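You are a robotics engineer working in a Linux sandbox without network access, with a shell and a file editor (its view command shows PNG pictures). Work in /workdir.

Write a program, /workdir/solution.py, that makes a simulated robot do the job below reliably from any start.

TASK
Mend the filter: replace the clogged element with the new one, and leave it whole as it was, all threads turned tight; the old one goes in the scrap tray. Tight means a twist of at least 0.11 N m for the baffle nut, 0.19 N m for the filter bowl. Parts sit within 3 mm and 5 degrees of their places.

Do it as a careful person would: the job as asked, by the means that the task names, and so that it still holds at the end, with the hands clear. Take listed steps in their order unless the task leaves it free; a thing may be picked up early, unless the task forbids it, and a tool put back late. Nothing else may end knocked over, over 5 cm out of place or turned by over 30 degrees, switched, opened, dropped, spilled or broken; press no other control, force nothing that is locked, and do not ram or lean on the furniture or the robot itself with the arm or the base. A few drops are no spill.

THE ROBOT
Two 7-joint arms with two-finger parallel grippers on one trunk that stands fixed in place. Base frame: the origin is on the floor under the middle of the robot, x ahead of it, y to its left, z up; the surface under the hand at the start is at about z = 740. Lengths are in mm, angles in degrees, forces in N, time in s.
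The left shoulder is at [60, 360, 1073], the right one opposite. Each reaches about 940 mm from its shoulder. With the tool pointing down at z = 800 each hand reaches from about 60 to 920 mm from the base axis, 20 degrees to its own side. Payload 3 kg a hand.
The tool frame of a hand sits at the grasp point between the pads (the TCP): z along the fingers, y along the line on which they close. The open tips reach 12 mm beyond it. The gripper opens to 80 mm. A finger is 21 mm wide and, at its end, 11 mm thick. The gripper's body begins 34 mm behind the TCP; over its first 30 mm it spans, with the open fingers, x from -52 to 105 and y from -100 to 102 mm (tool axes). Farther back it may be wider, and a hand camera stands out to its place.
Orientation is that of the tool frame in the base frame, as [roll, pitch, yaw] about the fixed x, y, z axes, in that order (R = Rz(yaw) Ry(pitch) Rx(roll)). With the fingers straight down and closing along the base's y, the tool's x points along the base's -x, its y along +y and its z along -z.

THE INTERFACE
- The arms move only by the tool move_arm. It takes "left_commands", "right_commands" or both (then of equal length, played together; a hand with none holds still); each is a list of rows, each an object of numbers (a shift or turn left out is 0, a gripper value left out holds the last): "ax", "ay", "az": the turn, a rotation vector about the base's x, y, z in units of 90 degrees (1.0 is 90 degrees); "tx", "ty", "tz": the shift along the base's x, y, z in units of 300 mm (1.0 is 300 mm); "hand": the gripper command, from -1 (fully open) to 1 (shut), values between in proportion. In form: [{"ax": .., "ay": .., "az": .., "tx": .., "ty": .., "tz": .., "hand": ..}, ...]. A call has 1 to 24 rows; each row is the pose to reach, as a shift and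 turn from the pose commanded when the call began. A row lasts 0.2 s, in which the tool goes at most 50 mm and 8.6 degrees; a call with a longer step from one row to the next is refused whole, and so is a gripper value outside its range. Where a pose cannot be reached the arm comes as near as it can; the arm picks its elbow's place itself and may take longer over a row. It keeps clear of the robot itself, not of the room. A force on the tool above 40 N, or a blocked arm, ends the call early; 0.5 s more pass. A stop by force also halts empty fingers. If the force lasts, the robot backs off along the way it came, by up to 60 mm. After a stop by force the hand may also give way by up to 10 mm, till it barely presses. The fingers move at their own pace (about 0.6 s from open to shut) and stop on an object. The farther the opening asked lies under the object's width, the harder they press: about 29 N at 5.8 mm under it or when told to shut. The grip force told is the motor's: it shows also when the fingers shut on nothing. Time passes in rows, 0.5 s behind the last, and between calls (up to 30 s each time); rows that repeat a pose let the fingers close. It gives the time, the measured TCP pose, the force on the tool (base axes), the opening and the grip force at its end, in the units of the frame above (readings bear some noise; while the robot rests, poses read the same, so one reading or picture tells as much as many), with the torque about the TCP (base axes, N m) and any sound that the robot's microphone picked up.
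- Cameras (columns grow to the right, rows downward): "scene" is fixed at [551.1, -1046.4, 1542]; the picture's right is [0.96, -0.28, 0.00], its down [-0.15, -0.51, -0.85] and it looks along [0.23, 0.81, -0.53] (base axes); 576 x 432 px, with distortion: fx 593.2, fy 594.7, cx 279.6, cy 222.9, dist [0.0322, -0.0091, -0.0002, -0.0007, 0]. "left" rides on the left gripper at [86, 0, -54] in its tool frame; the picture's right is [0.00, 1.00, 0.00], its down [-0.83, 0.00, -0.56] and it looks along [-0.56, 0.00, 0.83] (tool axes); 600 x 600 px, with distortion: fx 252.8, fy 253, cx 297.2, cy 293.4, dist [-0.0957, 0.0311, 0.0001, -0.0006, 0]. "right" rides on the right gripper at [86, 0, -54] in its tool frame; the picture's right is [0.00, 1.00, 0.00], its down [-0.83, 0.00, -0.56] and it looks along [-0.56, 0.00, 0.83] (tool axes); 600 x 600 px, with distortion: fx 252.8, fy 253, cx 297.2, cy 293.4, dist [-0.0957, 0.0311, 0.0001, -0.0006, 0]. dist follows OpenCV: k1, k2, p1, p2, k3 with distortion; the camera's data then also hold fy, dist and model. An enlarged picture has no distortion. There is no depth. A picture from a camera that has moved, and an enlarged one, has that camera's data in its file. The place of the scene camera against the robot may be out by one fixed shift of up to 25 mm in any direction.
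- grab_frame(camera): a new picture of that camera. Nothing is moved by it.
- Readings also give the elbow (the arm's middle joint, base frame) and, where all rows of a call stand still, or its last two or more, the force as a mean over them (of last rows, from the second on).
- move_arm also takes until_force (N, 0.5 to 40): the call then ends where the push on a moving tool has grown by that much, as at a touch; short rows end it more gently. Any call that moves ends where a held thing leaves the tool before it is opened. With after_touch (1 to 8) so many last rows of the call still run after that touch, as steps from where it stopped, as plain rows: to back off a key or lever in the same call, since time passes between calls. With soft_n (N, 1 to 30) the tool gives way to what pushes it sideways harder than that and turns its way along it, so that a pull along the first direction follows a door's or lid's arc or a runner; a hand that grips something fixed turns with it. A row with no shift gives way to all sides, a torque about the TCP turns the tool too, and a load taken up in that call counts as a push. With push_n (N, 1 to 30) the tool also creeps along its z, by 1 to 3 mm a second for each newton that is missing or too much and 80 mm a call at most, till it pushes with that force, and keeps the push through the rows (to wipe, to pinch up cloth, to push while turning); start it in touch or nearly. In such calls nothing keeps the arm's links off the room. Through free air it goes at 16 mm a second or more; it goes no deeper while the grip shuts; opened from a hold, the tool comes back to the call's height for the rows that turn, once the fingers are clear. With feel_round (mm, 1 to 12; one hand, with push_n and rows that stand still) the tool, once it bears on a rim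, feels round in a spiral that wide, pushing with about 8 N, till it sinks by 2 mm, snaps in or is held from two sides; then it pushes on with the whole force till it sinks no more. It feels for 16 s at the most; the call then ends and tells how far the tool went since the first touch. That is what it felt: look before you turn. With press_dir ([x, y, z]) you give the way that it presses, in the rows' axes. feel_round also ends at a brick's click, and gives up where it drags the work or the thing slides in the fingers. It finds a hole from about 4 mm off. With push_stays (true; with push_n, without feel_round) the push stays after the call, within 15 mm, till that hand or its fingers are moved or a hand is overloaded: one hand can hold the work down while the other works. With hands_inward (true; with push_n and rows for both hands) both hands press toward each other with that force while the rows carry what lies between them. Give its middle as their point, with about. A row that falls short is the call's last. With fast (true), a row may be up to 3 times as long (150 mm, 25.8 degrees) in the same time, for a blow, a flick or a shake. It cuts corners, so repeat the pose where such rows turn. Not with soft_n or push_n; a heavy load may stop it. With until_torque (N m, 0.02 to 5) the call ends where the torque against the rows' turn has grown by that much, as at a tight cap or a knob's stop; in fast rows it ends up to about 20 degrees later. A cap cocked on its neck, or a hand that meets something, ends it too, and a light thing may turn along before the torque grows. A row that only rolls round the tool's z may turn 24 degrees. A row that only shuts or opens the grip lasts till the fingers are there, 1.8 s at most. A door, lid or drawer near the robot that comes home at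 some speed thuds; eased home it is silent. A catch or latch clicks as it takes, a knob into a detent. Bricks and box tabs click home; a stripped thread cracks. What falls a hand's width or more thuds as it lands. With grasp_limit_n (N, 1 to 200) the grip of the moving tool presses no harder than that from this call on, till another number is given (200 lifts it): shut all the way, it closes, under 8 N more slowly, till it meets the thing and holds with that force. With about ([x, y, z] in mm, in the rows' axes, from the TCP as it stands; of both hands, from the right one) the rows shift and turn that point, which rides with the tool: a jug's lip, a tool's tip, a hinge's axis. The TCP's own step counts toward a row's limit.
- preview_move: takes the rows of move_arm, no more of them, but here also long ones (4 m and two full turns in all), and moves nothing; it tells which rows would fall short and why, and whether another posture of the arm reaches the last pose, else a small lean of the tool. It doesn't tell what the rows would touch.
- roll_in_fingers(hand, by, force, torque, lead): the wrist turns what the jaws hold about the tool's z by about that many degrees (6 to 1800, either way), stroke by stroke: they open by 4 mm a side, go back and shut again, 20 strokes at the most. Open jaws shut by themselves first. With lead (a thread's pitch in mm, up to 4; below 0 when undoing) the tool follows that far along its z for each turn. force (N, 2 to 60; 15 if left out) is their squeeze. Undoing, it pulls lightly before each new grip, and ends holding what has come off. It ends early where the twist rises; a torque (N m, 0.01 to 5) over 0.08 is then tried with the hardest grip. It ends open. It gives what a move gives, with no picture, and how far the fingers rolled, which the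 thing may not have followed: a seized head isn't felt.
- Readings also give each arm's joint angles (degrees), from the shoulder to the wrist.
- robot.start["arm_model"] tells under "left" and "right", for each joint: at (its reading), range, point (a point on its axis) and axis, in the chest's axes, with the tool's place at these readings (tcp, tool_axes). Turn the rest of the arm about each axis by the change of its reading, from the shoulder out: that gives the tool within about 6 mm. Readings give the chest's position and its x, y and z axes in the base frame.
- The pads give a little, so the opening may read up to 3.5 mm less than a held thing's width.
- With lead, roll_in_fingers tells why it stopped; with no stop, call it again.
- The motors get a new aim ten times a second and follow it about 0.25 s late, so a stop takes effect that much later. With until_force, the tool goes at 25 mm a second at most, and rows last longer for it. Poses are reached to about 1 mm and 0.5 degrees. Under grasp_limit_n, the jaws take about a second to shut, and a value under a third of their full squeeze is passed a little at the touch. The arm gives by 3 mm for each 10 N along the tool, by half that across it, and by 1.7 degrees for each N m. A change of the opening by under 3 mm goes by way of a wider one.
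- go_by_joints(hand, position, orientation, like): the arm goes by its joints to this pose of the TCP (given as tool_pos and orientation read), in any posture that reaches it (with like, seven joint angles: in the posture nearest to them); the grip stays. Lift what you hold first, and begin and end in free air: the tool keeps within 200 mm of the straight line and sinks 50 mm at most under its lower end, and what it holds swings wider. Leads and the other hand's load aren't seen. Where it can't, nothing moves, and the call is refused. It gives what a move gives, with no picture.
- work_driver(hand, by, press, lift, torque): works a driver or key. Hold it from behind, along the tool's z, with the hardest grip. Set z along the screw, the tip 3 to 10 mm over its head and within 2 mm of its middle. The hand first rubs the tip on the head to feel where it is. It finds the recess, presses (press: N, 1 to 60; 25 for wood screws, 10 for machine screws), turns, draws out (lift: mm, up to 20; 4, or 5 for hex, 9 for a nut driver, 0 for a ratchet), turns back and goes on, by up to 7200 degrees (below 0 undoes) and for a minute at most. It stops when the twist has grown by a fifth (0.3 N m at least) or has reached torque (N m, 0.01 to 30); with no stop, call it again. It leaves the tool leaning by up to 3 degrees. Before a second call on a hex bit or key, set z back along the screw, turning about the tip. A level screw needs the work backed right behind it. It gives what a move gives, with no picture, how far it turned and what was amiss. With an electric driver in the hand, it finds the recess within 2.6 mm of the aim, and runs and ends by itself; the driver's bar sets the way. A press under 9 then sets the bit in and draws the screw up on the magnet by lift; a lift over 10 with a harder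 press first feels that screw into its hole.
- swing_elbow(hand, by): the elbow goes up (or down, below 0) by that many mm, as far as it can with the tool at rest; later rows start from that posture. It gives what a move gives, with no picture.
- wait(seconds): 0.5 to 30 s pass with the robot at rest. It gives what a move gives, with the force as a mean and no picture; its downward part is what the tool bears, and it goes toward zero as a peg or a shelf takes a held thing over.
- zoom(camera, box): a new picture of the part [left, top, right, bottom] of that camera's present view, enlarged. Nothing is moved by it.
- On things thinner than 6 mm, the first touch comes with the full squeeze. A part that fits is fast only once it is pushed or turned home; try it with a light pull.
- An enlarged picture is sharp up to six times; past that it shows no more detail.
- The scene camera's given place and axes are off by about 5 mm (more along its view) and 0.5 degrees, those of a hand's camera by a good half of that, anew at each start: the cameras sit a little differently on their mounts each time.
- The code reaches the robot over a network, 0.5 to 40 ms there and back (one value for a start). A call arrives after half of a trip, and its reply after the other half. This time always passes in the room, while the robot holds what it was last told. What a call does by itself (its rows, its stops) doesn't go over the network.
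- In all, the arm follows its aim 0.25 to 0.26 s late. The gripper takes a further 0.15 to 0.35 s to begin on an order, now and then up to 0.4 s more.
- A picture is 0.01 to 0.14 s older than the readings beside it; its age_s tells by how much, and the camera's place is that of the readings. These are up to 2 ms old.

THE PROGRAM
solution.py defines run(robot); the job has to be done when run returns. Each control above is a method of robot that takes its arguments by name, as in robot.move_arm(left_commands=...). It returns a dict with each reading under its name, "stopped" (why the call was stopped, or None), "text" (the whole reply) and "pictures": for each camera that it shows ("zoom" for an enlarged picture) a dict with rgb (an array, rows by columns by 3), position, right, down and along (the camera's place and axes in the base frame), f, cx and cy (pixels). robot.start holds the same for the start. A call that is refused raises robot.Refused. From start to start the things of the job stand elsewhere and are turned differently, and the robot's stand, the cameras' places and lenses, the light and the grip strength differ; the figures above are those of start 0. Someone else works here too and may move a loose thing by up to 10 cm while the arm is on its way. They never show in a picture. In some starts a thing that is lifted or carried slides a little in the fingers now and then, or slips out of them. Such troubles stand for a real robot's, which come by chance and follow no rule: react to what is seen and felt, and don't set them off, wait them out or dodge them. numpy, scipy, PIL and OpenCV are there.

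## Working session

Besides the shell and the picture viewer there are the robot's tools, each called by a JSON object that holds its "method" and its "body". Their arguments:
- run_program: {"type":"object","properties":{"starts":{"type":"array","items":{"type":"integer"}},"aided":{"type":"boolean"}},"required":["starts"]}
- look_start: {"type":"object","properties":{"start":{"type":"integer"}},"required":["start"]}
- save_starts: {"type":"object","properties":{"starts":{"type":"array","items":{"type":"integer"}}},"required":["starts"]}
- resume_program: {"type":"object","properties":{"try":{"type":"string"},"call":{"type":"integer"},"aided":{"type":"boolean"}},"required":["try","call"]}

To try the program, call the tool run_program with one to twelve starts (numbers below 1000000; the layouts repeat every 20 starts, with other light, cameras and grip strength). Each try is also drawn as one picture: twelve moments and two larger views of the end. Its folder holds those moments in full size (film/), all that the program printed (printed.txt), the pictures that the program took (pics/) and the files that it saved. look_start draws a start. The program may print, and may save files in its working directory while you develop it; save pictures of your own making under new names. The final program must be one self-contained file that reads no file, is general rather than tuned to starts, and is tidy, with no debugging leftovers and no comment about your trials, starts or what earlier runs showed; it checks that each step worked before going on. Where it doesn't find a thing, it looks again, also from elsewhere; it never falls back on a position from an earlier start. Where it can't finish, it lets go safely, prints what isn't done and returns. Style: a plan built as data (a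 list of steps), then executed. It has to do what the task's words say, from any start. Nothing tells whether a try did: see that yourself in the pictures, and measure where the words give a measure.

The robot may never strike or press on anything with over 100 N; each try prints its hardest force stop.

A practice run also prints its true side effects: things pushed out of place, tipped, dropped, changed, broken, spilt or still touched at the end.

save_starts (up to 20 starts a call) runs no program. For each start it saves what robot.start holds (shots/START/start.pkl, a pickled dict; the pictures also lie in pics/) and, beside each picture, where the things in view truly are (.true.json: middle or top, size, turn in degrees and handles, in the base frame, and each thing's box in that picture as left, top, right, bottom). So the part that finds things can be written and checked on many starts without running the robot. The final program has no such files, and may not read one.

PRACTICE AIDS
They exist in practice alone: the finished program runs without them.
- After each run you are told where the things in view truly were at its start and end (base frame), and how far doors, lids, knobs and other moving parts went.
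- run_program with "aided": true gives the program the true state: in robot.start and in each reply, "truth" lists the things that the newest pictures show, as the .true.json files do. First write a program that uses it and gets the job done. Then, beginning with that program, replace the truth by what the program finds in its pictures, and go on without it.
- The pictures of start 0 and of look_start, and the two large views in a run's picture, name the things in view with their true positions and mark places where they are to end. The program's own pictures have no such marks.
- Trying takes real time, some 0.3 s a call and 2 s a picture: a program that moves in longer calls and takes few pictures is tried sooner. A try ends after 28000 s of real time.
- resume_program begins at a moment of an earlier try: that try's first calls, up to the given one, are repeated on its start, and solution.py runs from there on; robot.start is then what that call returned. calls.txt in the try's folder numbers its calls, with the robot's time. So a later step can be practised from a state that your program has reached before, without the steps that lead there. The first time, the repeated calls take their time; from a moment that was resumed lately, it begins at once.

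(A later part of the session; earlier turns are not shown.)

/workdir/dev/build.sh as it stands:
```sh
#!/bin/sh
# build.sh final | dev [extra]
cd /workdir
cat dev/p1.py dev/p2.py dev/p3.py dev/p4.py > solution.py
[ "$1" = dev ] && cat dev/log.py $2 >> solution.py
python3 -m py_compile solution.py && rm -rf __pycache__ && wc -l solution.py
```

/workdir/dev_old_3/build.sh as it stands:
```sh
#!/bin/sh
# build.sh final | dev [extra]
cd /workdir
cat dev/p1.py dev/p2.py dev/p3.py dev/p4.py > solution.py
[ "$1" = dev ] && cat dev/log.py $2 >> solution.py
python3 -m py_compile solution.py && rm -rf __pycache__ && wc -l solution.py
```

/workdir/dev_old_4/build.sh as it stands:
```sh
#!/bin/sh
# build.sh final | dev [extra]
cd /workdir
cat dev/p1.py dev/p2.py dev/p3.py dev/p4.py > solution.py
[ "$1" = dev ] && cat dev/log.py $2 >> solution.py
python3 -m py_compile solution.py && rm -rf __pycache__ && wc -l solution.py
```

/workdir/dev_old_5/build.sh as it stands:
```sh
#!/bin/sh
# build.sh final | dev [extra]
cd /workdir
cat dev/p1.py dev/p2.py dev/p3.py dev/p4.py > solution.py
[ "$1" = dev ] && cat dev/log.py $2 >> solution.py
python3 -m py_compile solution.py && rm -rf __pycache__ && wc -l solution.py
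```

```bash
cd /workdir; for s in 384 396; do echo == $s; n=$(grep -n "tighten done" runs/042_start$s/log.txt | head -1 | cut -d: -f1); sed -n "$((n-22)),$((n+6))p" runs/042_start$s/log.txt | cut -c1-170; sed -n "$((n+7)),$((n+250))p" runs/042_start$s/log.txt | awk 'NR%12==0' | cut -c1-170; done
```

```text
== 384
 408.7   . 232 l 1 H1.00  [765.1, 50.2, 866.2] [-179.9, -0.2, -113.7] F [1.9, -0.6, -0.4] T 0.02 gap 25.8 
 411.4   . 233 l 11  {'until_torque': 0.22} [764.8, 49.8, 865.7] [-179.9, -0.1, 15.8] F [-4.9, 1.5, 0.9] T 0.02 gap 25.8 
 413.0   . 234 l 1 H0.05  [764.8, 49.9, 865.8] [-179.9, -0.1, 15.7] F [0.0, -0.4, 0.2] T 0.0 gap 37.8 
 415.7   . 235 l 11   [765.2, 50.2, 865.4] [179.9, -0.1, -113.2] F [-0.4, 0.7, 0.8] T 0.0 gap 37.8 
 416.8   . 236 l 1 H1.00  [765.0, 49.8, 866.3] [179.8, -0.1, -113.9] F [-0.5, 0.5, 1.2] T -0.03 gap 25.6 
 417.6   . 237 l 1   [765.0, 49.8, 866.3] [179.9, -0.1, -121.8] F [-3.4, 1.2, 1.6] T 0.0 gap 25.6 
 418.3   . 238 l 1   [765.0, 49.8, 866.2] [179.8, -0.1, -129.9] F [-0.7, 0.5, 1.0] T 0.01 gap 25.6 
 419.0   . 239 l 1   [765.0, 49.8, 866.2] [179.8, -0.1, -137.8] F [-1.7, 0.7, 2.3] T -0.03 gap 25.6 
 419.7   . 240 l 1   [765.0, 49.8, 866.2] [179.8, -0.1, -145.9] F [2.2, 0.7, 0.6] T 0.05 gap 25.6 
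 420.4   . 241 l 1   [765.0, 49.8, 866.2] [179.8, -0.1, -153.8] F [-1.9, -0.6, 2.3] T 0.04 gap 25.6 
 421.2   . 242 l 1   [764.9, 49.8, 866.2] [179.8, 0.0, -161.5] F [-1.4, 0.8, 2.5] T 0.09 gap 25.2 
 422.0   . 243 l 1   [764.8, 49.8, 866.1] [179.8, 0.0, -169.5] F [-0.4, -0.1, -0.1] T 0.2 gap 25.2 
 422.7   . 244 l 1   [764.9, 49.9, 866.1] [179.8, 0.0, -172.2] F [-1.2, -0.6, 0.3] T 0.24 gap 25.2 
 423.4   . 245 l 1   [765.0, 49.9, 866.1] [179.8, 0.0, -175.2] F [-0.7, -1.2, -0.1] T 0.24 gap 25.1 
 423.4 nip_up True rise 0.00 yaw 73 cpu 0.0
 424.6   . 246 l 1 H-0.15  [765.0, 49.9, 866.1] [179.8, 0.0, -175.7] F [-0.9, -0.3, 0.1] T -0.01 gap 46.5 
 425.7   . 247 l 3   [765.4, 50.0, 892.4] [179.8, 0.0, -175.7] F [0.6, 0.5, -0.6] T 0.01 gap 46.5 
 428.3   . 248 l 10   [765.9, 50.4, 891.8] [179.9, -0.2, 111.1] F [0.4, 0.4, 0.2] T 0.01 gap 46.5 
 429.2   . 249 l 2   [765.3, 50.6, 892.8] [179.8, -0.2, 111.1] F [-0.3, -0.7, -0.1] T 0.04 gap 46.5 
 430.2   . 250 l 2   [765.0, 49.5, 892.4] [-179.9, 0.2, 111.1] F [0.4, -0.6, 0.5] T 0.0 gap 46.5 
 431.1   . 251 l 2   [764.1, 49.5, 892.6] [-179.9, 0.2, 111.6] F [0.5, 0.8, 0.5] T 0.05 gap 46.5 
 431.1 height_on_filter baffle nut pic 252 0.75 rise 1.40 (array([765.,  50., 856.]), 0) cpu 0.1
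 431.1 tighten done cpu 0.3
 432.2   . 254 l 1 H0.05  [764.0, 49.6, 893.6] [-179.9, 0.2, 111.6] F [0.1, -0.5, -0.9] T -0.01 gap 38.2 
 432.9   . 255 l 1   [764.0, 49.7, 893.6] [-179.9, 0.2, 111.6] F [-0.1, -0.5, 0.3] T -0.03 gap 38.2 
 434.7   . 256 l 6  {'until_force': 8} [764.7, 49.9, 866.8] [-180.0, 0.3, 111.6] F [0.3, -0.4, 0.1] T 0.02 gap 38.2 
 435.8   . 257 l 1 H1.00  [765.0, 50.1, 866.4] [-180.0, 0.3, 111.6] F [1.5, -0.7, -0.2] T 0.01 gap 26.2 
 436.5   . 258 l 1   [765.0, 50.1, 866.4] [-180.0, 0.3, 111.5] F [-0.3, -0.5, -0.5] T 0.17 gap 26.2 
 437.2   . 259 l 1   [765.0, 50.1, 866.4] [180.0, 0.3, 111.3] F [-1.9, 1.8, 1.7] T 0.05 gap 26.2 
 445.9   . 271 l 1   [765.0, 50.1, 866.4] [-180.0, 0.2, 110.5] F [-0.9, 3.5, 0.1] T 0.08 gap 26.2 
 454.6   . 283 l 1   [765.0, 49.9, 866.4] [-179.9, 0.0, 109.6] F [-2.9, 3.7, 2.1] T 0.08 gap 26.2 
 463.3   . 295 l 1   [765.1, 49.8, 866.4] [-179.9, -0.2, 108.9] F [-1.2, 4.3, 0.6] T 0.07 gap 26.2 
 472.0   . 307 l 1   [765.1, 49.8, 866.3] [-179.9, -0.1, 108.2] F [-2.4, 0.3, 4.1] T -0.08 gap 25.9 
 480.7   . 319 l 1   [765.1, 49.8, 866.2] [-179.9, -0.1, 107.4] F [-1.0, -0.4, 0.1] T -0.04 gap 25.9 
 489.4   . 331 l 1   [765.0, 49.9, 866.2] [180.0, -0.2, 106.4] F [1.5, -0.4, 0.6] T 0.14 gap 25.9 
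 498.1   . 343 l 1   [765.1, 49.8, 866.2] [180.0, -0.1, 105.7] F [-1.0, 1.7, 1.2] T -0.04 gap 25.9 
 506.8   . 355 l 1   [765.0, 49.9, 866.1] [180.0, -0.1, 104.8] F [2.2, 0.0, -0.3] T 0.13 gap 25.9 
 515.5   . 367 l 1   [765.0, 49.9, 866.1] [180.0, -0.1, 104.2] F [1.7, -0.1, 1.0] T 0.06 gap 25.9 
 524.2   . 379 l 1   [765.0, 49.8, 866.1] [180.0, -0.2, 103.3] F [1.3, -0.3, 0.6] T 0.13 gap 25.8 
 532.9   . 391 l 1   [765.0, 49.8, 866.1] [-180.0, -0.2, 102.5] F [0.7, 0.2, 0.7] T 0.01 gap 25.8 
 541.5   . 403 l 1   [765.0, 49.8, 866.1] [-180.0, -0.2, 101.6] F [0.2, 0.3, 0.2] T 0.05 gap 25.8 
 550.4   . 415 l 1   [765.0, 49.9, 866.0] [-180.0, -0.2, 100.9] F [2.1, -0.5, 0.2] T 0.01 gap 25.8 
 559.2   . 427 l 1   [765.0, 50.0, 866.1] [179.8, -0.1, 99.9] F [2.9, 0.7, 0.0] T 0.04 gap 25.7 
 567.9   . 439 l 1   [765.0, 49.9, 866.1] [179.7, -0.2, 99.3] F [0.5, 2.9, 0.3] T 0.02 gap 25.7 
 576.7   . 451 l 1   [765.0, 50.0, 866.1] [179.9, 0.2, 98.2] F [2.7, 2.4, 0.2] T -0.02 gap 25.6 
 585.4   . 463 l 1   [765.0, 49.9, 866.1] [179.8, 0.2, 97.6] F [1.6, -1.7, -0.4] T -0.12 gap 25.6 
 594.9   . 475 l 1   [765.0, 50.0, 866.3] [-179.9, 0.0, 96.8] F [-0.1, -0.2, -4.7] T 0.05 gap 25.6 
 603.6   . 487 l 1   [765.0, 50.0, 866.4] [-179.9, -0.1, 96.1] F [1.0, -1.5, 1.3] T -0.01 gap 25.6 
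 613.8   . 499 l 3   [764.9, 49.7, 892.8] [-179.9, -0.1, 95.6] F [0.9, -0.4, -0.2] T -0.01 gap 46.2 
== 396
 372.1   . 215 r 1 H1.00  [765.4, -99.8, 865.2] [179.8, 0.1, 20.0] F [-0.7, -2.8, 0.2] T 0.0 gap 25.8 
 374.8   . 216 r 11  {'until_torque': 0.22} [764.5, -99.7, 864.3] [179.9, -0.1, 150.0] F [-3.1, -3.2, 1.6] T -0.01 gap 25.8 
 376.4   . 217 r 1 H0.05  [764.5, -99.6, 864.3] [179.9, -0.1, 149.9] F [-0.3, 0.3, 0.1] T 0.02 gap 37.7 
 379.1   . 218 r 11   [764.1, -99.5, 865.7] [179.8, 0.0, 20.6] F [-0.7, 0.2, -0.4] T 0.01 gap 37.7 
 380.2   . 219 r 1 H1.00  [765.2, -99.9, 865.7] [179.8, 0.0, 20.3] F [1.9, -0.3, 0.7] T -0.05 gap 25.2 
 380.9   . 220 r 1   [765.3, -100.0, 865.7] [179.8, 0.0, 12.1] F [0.7, -3.2, 0.8] T -0.02 gap 25.2 
 381.7   . 221 r 1   [765.3, -100.0, 865.6] [179.8, -0.1, 4.2] F [4.1, -1.3, 0.5] T -0.02 gap 25.2 
 382.4   . 222 r 1   [765.3, -100.1, 865.6] [179.8, -0.1, -3.9] F [3.8, -0.5, 0.1] T -0.03 gap 25.2 
 383.2   . 223 r 1   [765.3, -100.1, 865.6] [179.8, -0.1, -12.0] F [-1.9, -3.3, 2.6] T 0.05 gap 25.2 
 383.9   . 224 r 1   [765.3, -100.2, 865.6] [179.8, -0.1, -19.7] F [0.9, -2.8, 0.5] T 0.09 gap 25.2 
 384.6   . 225 r 1   [765.2, -100.2, 865.6] [179.9, -0.1, -27.8] F [1.3, -1.8, 2.7] T 0.11 gap 25.2 
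 385.4   . 226 r 1   [765.2, -100.3, 865.6] [179.9, -0.1, -30.4] F [0.2, -2.9, 1.4] T 0.24 gap 25.2 
 386.1   . 227 r 1   [765.2, -100.3, 865.6] [179.9, -0.2, -33.4] F [2.4, -1.6, 0.3] T 0.22 gap 25.2 
 386.8   . 228 r 1   [765.2, -100.3, 865.5] [179.8, -0.2, -36.4] F [2.1, -4.2, 1.6] T 0.21 gap 25.2 
 386.8 nip_up True rise 0.00 yaw 78 cpu 0.0
 388.0   . 229 r 1 H-0.15  [765.1, -99.1, 864.4] [179.8, -0.2, -36.9] F [-0.1, 0.9, -0.4] T -0.01 gap 46.4 
 389.1   . 230 r 3   [765.3, -100.5, 891.5] [179.8, -0.2, -36.9] F [0.0, 1.1, -0.6] T 0.02 gap 46.4 
 391.6   . 231 r 10   [764.5, -99.3, 892.1] [-180.0, 0.0, -115.2] F [-0.2, 0.3, 0.1] T 0.02 gap 46.4 
 392.6   . 232 r 2   [764.5, -99.4, 892.2] [-180.0, 0.0, -114.5] F [0.8, -0.4, 0.4] T 0.03 gap 46.4 
 393.5   . 233 r 2   [765.7, -100.2, 892.0] [-180.0, 0.0, -114.5] F [0.2, -1.0, -0.1] T 0.04 gap 46.4 
 394.4   . 234 r 2   [765.7, -100.2, 892.0] [180.0, 0.0, -115.0] F [0.5, 0.5, -0.1] T -0.03 gap 46.4 
 394.4 height_on_filter baffle nut pic 235 0.82 rise -1.60 (array([ 765., -100.,  856.]), 0) cpu 0.1
 394.4 tighten done cpu 0.3
 395.6   . 237 r 1 H0.05  [765.7, -100.2, 892.0] [180.0, 0.0, -115.0] F [0.1, 1.2, -0.5] T 0.0 gap 38.1 
 396.4   . 238 r 1   [765.7, -100.2, 892.0] [180.0, 0.0, -115.0] F [0.1, -0.4, -0.9] T 0.01 gap 38.1 
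 398.1   . 239 r 6  {'until_force': 8} [766.1, -100.3, 866.3] [180.0, 0.0, -115.0] F [0.7, 0.4, 0.5] T 0.02 gap 38.1 
 399.2   . 240 r 1 H1.00  [765.2, -99.7, 866.4] [179.9, 0.0, -115.0] F [-4.7, 0.0, 1.6] T 0.03 gap 25.7 
 399.9   . 241 r 1   [765.2, -99.7, 866.4] [179.9, -0.1, -115.1] F [-4.5, 0.2, 0.8] T 0.19 gap 25.7 
 400.7   . 242 r 1   [765.2, -99.7, 866.4] [179.8, -0.1, -115.2] F [-3.0, 1.8, -0.7] T 0.03 gap 25.7 
 409.5   . 254 r 1   [765.2, -99.8, 866.4] [179.8, 0.0, -115.8] F [-1.8, -1.2, 2.7] T 0.15 gap 25.8 
 418.3   . 266 r 1   [765.2, -99.8, 866.3] [-180.0, -0.3, -116.9] F [2.1, 0.6, -0.4] T 0.09 gap 25.8 
 427.1   . 278 r 1   [765.2, -99.7, 866.3] [-180.0, -0.4, -117.4] F [-2.2, -0.3, 2.0] T 0.12 gap 25.8 
 435.9   . 290 r 1   [765.2, -99.8, 866.3] [179.9, -0.1, -118.4] F [-7.2, 0.5, 1.5] T 0.09 gap 25.8 
 444.8   . 302 r 1   [765.2, -99.8, 866.3] [179.7, -0.1, -119.1] F [-3.1, 1.6, -0.6] T -0.04 gap 25.7 
 453.7   . 314 r 1   [765.2, -99.8, 866.3] [179.9, -0.2, -120.1] F [-6.3, -0.5, 0.6] T 0.03 gap 25.7 
 462.5   . 326 r 1   [765.2, -99.8, 866.3] [179.9, 0.0, -120.7] F [-7.1, -0.3, 1.8] T 0.0 gap 25.6 
 471.3   . 338 r 1   [765.2, -99.8, 866.3] [179.9, -0.3, -121.6] F [-1.4, -1.4, 1.1] T 0.06 gap 25.5 
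 480.1   . 350 r 1   [765.2, -99.7, 866.2] [-180.0, -0.4, -122.4] F [1.3, 1.7, -0.2] T -0.11 gap 25.5 
 489.7   . 362 r 1   [765.2, -99.7, 866.2] [180.0, -0.4, -123.5] F [-3.1, -1.9, 5.1] T 0.16 gap 25.4 
 498.5   . 374 r 1   [765.2, -99.7, 866.0] [-179.9, 0.0, -124.0] F [2.1, 0.9, 1.3] T 0.02 gap 25.4 
 507.3   . 386 r 1   [765.2, -99.8, 865.9] [-180.0, -0.1, -124.9] F [2.8, 3.0, 1.0] T 0.05 gap 25.3 
 516.1   . 398 r 1   [765.2, -99.9, 865.5] [179.9, -0.3, -125.5] F [-4.0, -1.6, 3.9] T 0.09 gap 25.3 
 524.9   . 410 r 1   [765.2, -99.8, 865.5] [179.9, 0.0, -126.4] F [0.8, 0.9, 1.5] T 0.1 gap 25.3 
 533.6   . 422 r 1   [765.2, -99.8, 865.4] [180.0, 0.0, -127.0] F [3.0, 0.5, 2.2] T 0.0 gap 25.3 
 542.4   . 434 r 1   [765.2, -99.9, 865.4] [179.9, 0.1, -127.7] F [-0.4, 3.4, 2.0] T 0.15 gap 25.3 
 551.3   . 446 r 1   [765.1, -100.0, 865.3] [179.8, 0.2, -128.6] F [2.9, 2.0, 4.5] T 0.18 gap 25.3 
 560.1   . 458 r 1   [765.1, -99.9, 865.3] [180.0, -0.3, -129.5] F [0.7, 0.7, 1.8] T 0.05 gap 25.3 
 568.9   . 470 r 1   [765.1, -100.0, 865.2] [-180.0, -0.3, -130.3] F [1.3, -0.1, 2.8] T 0.04 gap 25.3 
 579.7   . 482 r 3   [764.7, -101.0, 892.4] [-180.0, -0.4, -130.8] F [-0.8, -0.2, 0.4] T 0.02 gap 46.2 
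```

```bash
cd /workdir; dev/build.sh final; cmp solution.py final_v2.py && echo same; grep -n "open(\|pickle\|truth\|import " solution.py; grep -n "#" solution.py | cut -c1-130
```

```text
1753 solution.py
same
6:from collections import namedtuple
7:from contextlib import suppress
8:from dataclasses import dataclass
9:from functools import lru_cache
10:from itertools import chain, product
12:import cv2
13:import numpy as np
14:from scipy.ndimage import binary_dilation
15:from scipy.optimize import least_squares
16:from scipy.spatial.transform import Rotation
862:    def open(self, gap):
867:        self.open(self.reading("finger_gap") + RELEASE)
1354:        hand.open(grip.pinch.opening)
1533:        hand.open(part.opening)
1548:        hand.open(part.width + RELEASE)
1704:                hand.open(max(hand.reading("finger_gap") + RELEASE, 40))
18:# ----------------------------------------------------------------------------- the things
24:# aim is the twist to which the thread is tightened, a good margin over the least that is asked.
32:    drums: tuple  # (radius, from, to) along the axis, from the foot
33:    bore: float  # radius of the hole that shows in the end faces
34:    width: float  # where the pads take it
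35:    grip: float  # height of the pads' middle over the foot
36:    seat: float  # height of the foot over the bench when fitted
37:    mouth: float  # height over the bench that the foot must clear to come off
38:    rests: tuple  # (angle of the axis from upright, height of the foot) when left on a flat
39:    steady: float  # the angle from upright from which it is sure to right itself
81:# The four screws of the stand's plate, from the filter's axis.
84:PLATE, HEAD, PORTS = (45, 60, 8), (33, 26, 62), (11, 52, 54)  # half length, half width, height
101:# ----------------------------------------------------------------------------- geometry
229:# ----------------------------------------------------------------------------- seeing
231:# The edge scores from which a picture counts as showing a part, and as showing it beyond doubt.
233:# From above, the edges of an upright nut include those of one that is upside down.
235:# A nut that may be propped at any angle fits a picture more easily than one that must lie flat.
506:    # A point is out of sight if the line from it to the eye runs through a solid drum.
662:# ----------------------------------------------------------------------------- the hands
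663:# A stance is [x, y, z, yaw, lean]: the tool points down at that place, turned by yaw about the
664:# upright and by lean about its closing line. A hold is a part's pose in the tool's frame.
669:SHOULDER = np.array([60.0, 360.0, 0.0])  # the left one, from the chest
671:FOREARM = 62  # its radius
672:WRIST_PLAY = 150  # how far the wrist is turned either way from the middle of its range
674:RELEASE = 12  # by how much the fingers open to let go
675:ROOMY = 22  # a clearance beyond which more is no better
911:# ----------------------------------------------------------------------------- choosing grips
913:# Where a part is to be let go, and at which angles of its axis from upright.
915:# How far from the part's foot the pads meet it, by what angle they are turned from lying flat
916:# on it, how wide they open first, and how far from their middle they take it.
992:        # A pinch at the very top is less sure, but lifts the gripper over what stands close by.
994:    # Beside a wall the fingers find room only with the part near the edge of their pads.
1029:                # A lying part is easiest to stand up with its top toward the shoulder.
1037:# ----------------------------------------------------------------------------- the bench
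1111:# ----------------------------------------------------------------------------- the job
1113:# Where a search looks from: (x, y) from the place searched, and the hand's yaw.
1116:HAND_CLEAR, LOAD_CLEAR = 110, 48  # how high over the bench an empty hand and a load travel
1117:STROKE = 270  # how far a thread is turned with one grip
1118:TRIES = 7  # at each step of the plan
1125:        self.worker = None  # the hand that does the screwing
1126:        self.seated_at = {}  # how high each threaded part was seen to sit before it was undone
1127:        self.found_at = {}  # where the searches for each part have ended
1128:        self.tried = []  # the grips that came to nothing
1130:    # ---- moving about
1171:    # ---- looking
1221:        spread = 30 if part is BOWL else 18  # of the bowl, only the collar's rim may show dark
1300:    # ---- carrying
1518:    # ---- screwing
1613:    # ---- the steps
1693:    # ---- trouble
```

{"method": "run_program", "body": {"starts": [1064,1065,1066,1067,1068,1069,1070,1071,1073,1076,1077,1078]}}

```text
start 1064: the program ran to its end; ended at 504 s after 299 calls; force stops 0; side effects: none; picture: runs/043_start1064/film.png
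truly, at the start (base frame, mm): new element middle [795.0, -237.0, 756.0], turned -141.0 degrees; baffle nut middle [765.0, 50.0, 856.0], turned -90.0 degrees; filter bowl middle [765.0, 50.0, 852.0], turned -90.0 degrees; clogged element middle [765.0, 50.0, 832.0], turned -90.0 degrees; scrap tray top [805.0, 270.0, 744.0], turned -90.0 degrees
truly, at the end (base frame, mm): new element middle [765.0, 49.0, 832.0], turned -135.0 degrees; baffle nut middle [765.0, 50.0, 856.0], turned 22.0 degrees; filter bowl middle [765.0, 50.0, 852.0], turned 137.0 degrees; clogged element middle [805.0, 270.0, 760.0], turned -20.0 degrees; scrap tray top [805.0, 270.0, 744.0], turned -90.0 degrees; scrap tray middle [805.0, 270.0, 757.0], turned -90.0 degrees
The filter is mended.

start 1065: the program ran to its end; ended at 590 s after 351 calls; force stops 0; side effects: none; picture: runs/043_start1065/film.png
truly, at the start (base frame, mm): new element middle [774.0, -250.0, 756.0], turned -71.0 degrees; baffle nut middle [765.0, -100.0, 856.0], turned -90.0 degrees; filter bowl middle [765.0, -100.0, 852.0], turned -90.0 degrees; clogged element middle [765.0, -100.0, 832.0], turned -90.0 degrees; scrap tray top [805.0, 120.0, 744.0], turned -90.0 degrees; scrap tray middle [805.0, 120.0, 757.0], turned -90.0 degrees
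truly, at the end (base frame, mm): new element middle [766.0, -100.0, 832.0], turned -53.0 degrees; baffle nut middle [765.0, -100.0, 856.0], turned 24.0 degrees; filter bowl middle [765.0, -100.0, 852.0], turned 47.0 degrees; clogged element middle [809.0, 121.0, 760.0], turned -46.0 degrees; scrap tray top [805.0, 120.0, 744.0], turned -90.0 degrees
put the filter bowl on: the filter bowl slipped out of the fingers
put the filter bowl on: the filter bowl slipped out of the fingers
The filter is mended.

start 1066: the program ran to its end; ended at 506 s after 300 calls; force stops 0; side effects: none; picture: runs/043_start1066/film.png
truly, at the start (base frame, mm): new element middle [731.0, -219.0, 756.0], turned -64.0 degrees; baffle nut middle [765.0, 0.0, 856.0], turned -90.0 degrees; filter bowl middle [765.0, 0.0, 852.0], turned -90.0 degrees; clogged element middle [765.0, 0.0, 832.0], turned -90.0 degrees; scrap tray top [805.0, 220.0, 744.0], turned -90.0 degrees
truly, at the end (base frame, mm): new element middle [765.0, 1.0, 832.0], turned -74.0 degrees; baffle nut middle [765.0, 0.0, 856.0], turned 156.0 degrees; filter bowl middle [765.0, 0.0, 852.0], turned 127.0 degrees; clogged element middle [806.0, 219.0, 760.0], turned -45.0 degrees; scrap tray top [805.0, 220.0, 744.0], turned -90.0 degrees; scrap tray middle [805.0, 220.0, 757.0], turned -90.0 degrees
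set the filter bowl aside: the filter bowl slipped out of the fingers
The filter is mended.

start 1067: the program ran to its end; ended at 519 s after 309 calls; force stops 0; side effects: none; picture: runs/043_start1067/film.png
truly, at the start (base frame, mm): new element middle [663.0, 48.0, 756.0], turned 0.0 degrees; baffle nut middle [765.0, 0.0, 856.0], turned -90.0 degrees; filter bowl middle [765.0, 0.0, 852.0], turned -90.0 degrees; clogged element middle [765.0, 0.0, 832.0], turned -90.0 degrees; scrap tray top [805.0, 220.0, 744.0], turned -90.0 degrees
truly, at the end (base frame, mm): new element middle [764.0, 0.0, 832.0], turned 39.0 degrees; baffle nut middle [765.0, 0.0, 856.0], turned 27.0 degrees; filter bowl middle [765.0, 0.0, 852.0], turned 134.0 degrees; clogged element middle [805.0, 222.0, 760.0], turned -40.0 degrees; scrap tray top [805.0, 220.0, 744.0], turned -90.0 degrees; scrap tray middle [805.0, 220.0, 757.0], turned -90.0 degrees
The filter is mended.

start 1068: the program ran to its end; ended at 568 s after 340 calls; force stops 0; side effects: none; picture: runs/043_start1068/film.png
truly, at the start (base frame, mm): new element middle [773.0, -197.0, 756.0], turned -153.0 degrees; baffle nut middle [765.0, 0.0, 856.0], turned -90.0 degrees; filter bowl middle [765.0, 0.0, 852.0], turned -90.0 degrees; clogged element middle [765.0, 0.0, 832.0], turned -90.0 degrees; scrap tray top [805.0, 220.0, 744.0], turned -90.0 degrees; scrap tray middle [805.0, 220.0, 757.0], turned -90.0 degrees
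truly, at the end (base frame, mm): new element middle [766.0, 0.0, 832.0], turned -163.0 degrees; baffle nut middle [765.0, 0.0, 856.0], turned 4.0 degrees; filter bowl middle [765.0, 0.0, 852.0], turned 10.0 degrees; clogged element middle [808.0, 220.0, 760.0], turned -40.0 degrees; scrap tray top [805.0, 220.0, 744.0], turned -90.0 degrees; scrap tray middle [805.0, 220.0, 757.0], turned -90.0 degrees
set the filter bowl aside: the filter bowl slipped out of the fingers
The filter is mended.

start 1069: the program ran to its end; ended at 494 s after 297 calls; force stops 0; side effects: none; picture: runs/043_start1069/film.png
truly, at the start (base frame, mm): new element middle [767.0, -259.0, 756.0], turned -118.0 degrees; baffle nut middle [765.0, -150.0, 856.0], turned -90.0 degrees; filter bowl middle [765.0, -150.0, 852.0], turned -90.0 degrees; clogged element middle [765.0, -150.0, 832.0], turned -90.0 degrees; scrap tray top [805.0, 70.0, 744.0], turned -90.0 degrees; scrap tray middle [805.0, 70.0, 757.0], turned -90.0 degrees
truly, at the end (base frame, mm): new element middle [765.0, -150.0, 832.0], turned -119.0 degrees; baffle nut middle [765.0, -150.0, 856.0], turned -55.0 degrees; filter bowl middle [765.0, -150.0, 852.0], turned 120.0 degrees; clogged element middle [807.0, 68.0, 760.0], turned -50.0 degrees; scrap tray top [805.0, 70.0, 744.0], turned -90.0 degrees
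The filter is mended.

start 1070: the program ran to its end; ended at 551 s after 322 calls; force stops 0; side effects: none; picture: runs/043_start1070/film.png
truly, at the start (base frame, mm): new element middle [834.0, -226.0, 756.0], turned -20.0 degrees; baffle nut middle [765.0, -50.0, 856.0], turned -90.0 degrees; filter bowl middle [765.0, -50.0, 852.0], turned -90.0 degrees; clogged element middle [765.0, -50.0, 832.0], turned -90.0 degrees; scrap tray top [805.0, 170.0, 744.0], turned -90.0 degrees; scrap tray middle [805.0, 170.0, 757.0], turned -90.0 degrees
truly, at the end (base frame, mm): new element middle [765.0, -50.0, 832.0], turned -79.0 degrees; baffle nut middle [765.0, -50.0, 856.0], turned 123.0 degrees; filter bowl middle [765.0, -50.0, 852.0], turned 146.0 degrees; clogged element middle [807.0, 173.0, 760.0], turned -3.0 degrees; scrap tray top [805.0, 170.0, 744.0], turned -90.0 degrees
put the filter bowl on: the filter bowl slipped out of the fingers
The filter is mended.

start 1071: the program ran to its end; ended at 592 s after 346 calls; force stops 0; side effects: none; picture: runs/043_start1071/film.png
truly, at the start (base frame, mm): new element middle [725.0, -232.0, 756.0], turned -131.0 degrees; baffle nut middle [765.0, -50.0, 856.0], turned -90.0 degrees; filter bowl middle [765.0, -50.0, 852.0], turned -90.0 degrees; clogged element middle [765.0, -50.0, 832.0], turned -90.0 degrees; scrap tray top [805.0, 170.0, 744.0], turned -90.0 degrees; scrap tray middle [805.0, 170.0, 757.0], turned -90.0 degrees
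truly, at the end (base frame, mm): new element middle [765.0, -50.0, 832.0], turned -122.0 degrees; baffle nut middle [765.0, -50.0, 856.0], turned 140.0 degrees; filter bowl middle [765.0, -50.0, 852.0], turned 10.0 degrees; clogged element middle [805.0, 171.0, 760.0], turned -28.0 degrees; scrap tray top [805.0, 170.0, 744.0], turned -90.0 degrees
set the filter bowl aside: the filter bowl slipped out of the fingers
The filter is mended.

start 1073: the program ran to its end; ended at 520 s after 309 calls; force stops 0; side effects: none; picture: runs/043_start1073/film.png
truly, at the start (base frame, mm): new element middle [708.0, -184.0, 756.0], turned 170.0 degrees; baffle nut middle [765.0, -150.0, 856.0], turned -90.0 degrees; filter bowl middle [765.0, -150.0, 852.0], turned -90.0 degrees; clogged element middle [765.0, -150.0, 832.0], turned -90.0 degrees; scrap tray top [805.0, 70.0, 744.0], turned -90.0 degrees
truly, at the end (base frame, mm): new element middle [765.0, -150.0, 832.0], turned -139.0 degrees; baffle nut middle [765.0, -150.0, 856.0], turned 26.0 degrees; filter bowl middle [765.0, -150.0, 852.0], turned 36.0 degrees; clogged element middle [805.0, 70.0, 760.0], turned -50.0 degrees; scrap tray top [805.0, 70.0, 744.0], turned -90.0 degrees
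The filter is mended.

start 1076: the program ran to its end; ended at 494 s after 287 calls; force stops 0; side effects: none; picture: runs/043_start1076/film.png
truly, at the start (base frame, mm): new element middle [666.0, -261.0, 756.0], turned -17.0 degrees; baffle nut middle [765.0, -100.0, 856.0], turned -90.0 degrees; filter bowl middle [765.0, -100.0, 852.0], turned -90.0 degrees; clogged element middle [765.0, -100.0, 832.0], turned -90.0 degrees; scrap tray top [805.0, 120.0, 744.0], turned -90.0 degrees; scrap tray middle [805.0, 120.0, 757.0], turned -90.0 degrees
truly, at the end (base frame, mm): new element middle [765.0, -100.0, 832.0], turned 24.0 degrees; baffle nut middle [765.0, -100.0, 856.0], turned 124.0 degrees; filter bowl middle [765.0, -100.0, 852.0], turned 46.0 degrees; clogged element middle [802.0, 116.0, 760.0], turned -47.0 degrees; scrap tray top [805.0, 120.0, 744.0], turned -90.0 degrees
The filter is mended.

start 1077: the program ran to its end; ended at 509 s after 311 calls; force stops 0; side effects: none; picture: runs/043_start1077/film.png
truly, at the start (base frame, mm): new element middle [758.0, -33.0, 756.0], turned 99.0 degrees; baffle nut middle [765.0, 50.0, 856.0], turned -90.0 degrees; filter bowl middle [765.0, 50.0, 852.0], turned -90.0 degrees; clogged element middle [765.0, 50.0, 832.0], turned -90.0 degrees; scrap tray top [805.0, 270.0, 744.0], turned -90.0 degrees
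truly, at the end (base frame, mm): new element middle [765.0, 50.0, 832.0], turned 79.0 degrees; baffle nut middle [765.0, 50.0, 856.0], turned -2.0 degrees; filter bowl middle [765.0, 50.0, 852.0], turned 135.0 degrees; clogged element middle [807.0, 269.0, 760.0], turned -19.0 degrees; scrap tray top [805.0, 270.0, 744.0], turned -90.0 degrees; scrap tray middle [805.0, 270.0, 757.0], turned -90.0 degrees
The filter is mended.

start 1078: the program ran to its end; ended at 503 s after 305 calls; force stops 0; side effects: none; picture: runs/043_start1078/film.png
truly, at the start (base frame, mm): new element middle [709.0, 2.0, 756.0], turned 62.0 degrees; baffle nut middle [765.0, -100.0, 856.0], turned -90.0 degrees; filter bowl middle [765.0, -100.0, 852.0], turned -90.0 degrees; clogged element middle [765.0, -100.0, 832.0], turned -90.0 degrees; scrap tray top [805.0, 120.0, 744.0], turned -90.0 degrees
truly, at the end (base frame, mm): new element middle [765.0, -101.0, 832.0], turned 42.0 degrees; baffle nut middle [765.0, -100.0, 856.0], turned 36.0 degrees; filter bowl middle [765.0, -100.0, 852.0], turned 46.0 degrees; clogged element middle [804.0, 114.0, 760.0], turned -47.0 degrees; scrap tray top [805.0, 120.0, 744.0], turned -90.0 degrees
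The filter is mended.
```

View /workdir/runs/043_start1065/film.png

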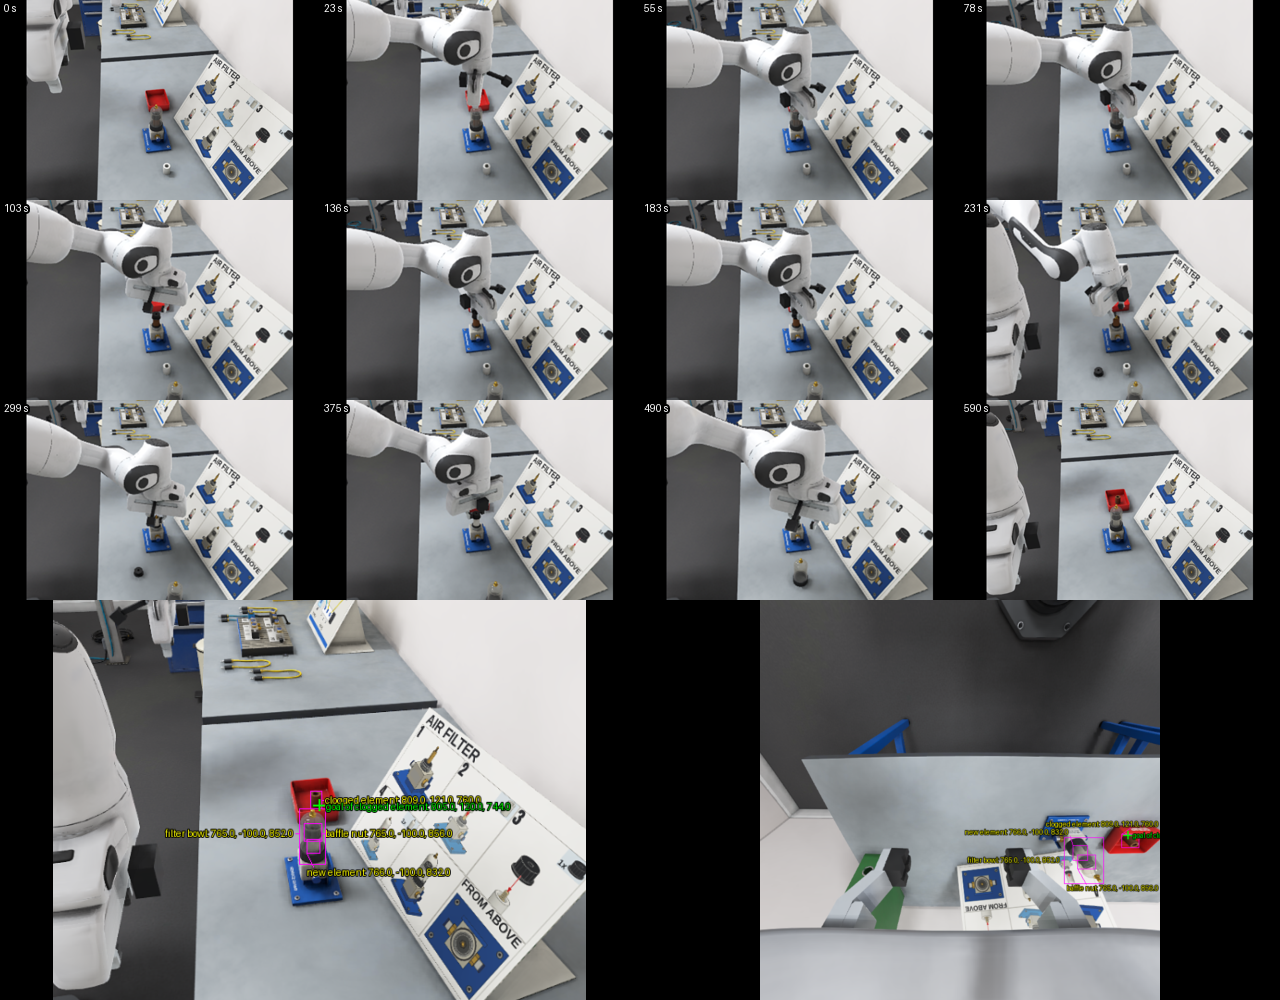

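```bash
cd /workdir; cmp solution.py runs/043_start1078/solution.py && echo "solution.py is the version tried"; echo slips: $(cat runs/034_*/printed.txt runs/039_*/printed.txt runs/043_*/printed.txt | grep -c slipped) in $(grep -l slipped runs/034_*/printed.txt runs/039_*/printed.txt runs/043_*/printed.txt | wc -l) tries; cat runs/034_*/printed.txt runs/039_*/printed.txt runs/043_*/printed.txt | sort | uniq -c
```

```text
solution.py is the version tried
slips: 13 in 9 tries
     36 The filter is mended.
      2 put the baffle nut on: the baffle nut slipped out of the fingers
      1 put the clogged element in the scrap tray: the clogged element slipped out of the fingers
      3 put the filter bowl on: the filter bowl slipped out of the fingers
      3 put the new element on the stem: the new element slipped out of the fingers
      4 set the filter bowl aside: the filter bowl slipped out of the fingers
```

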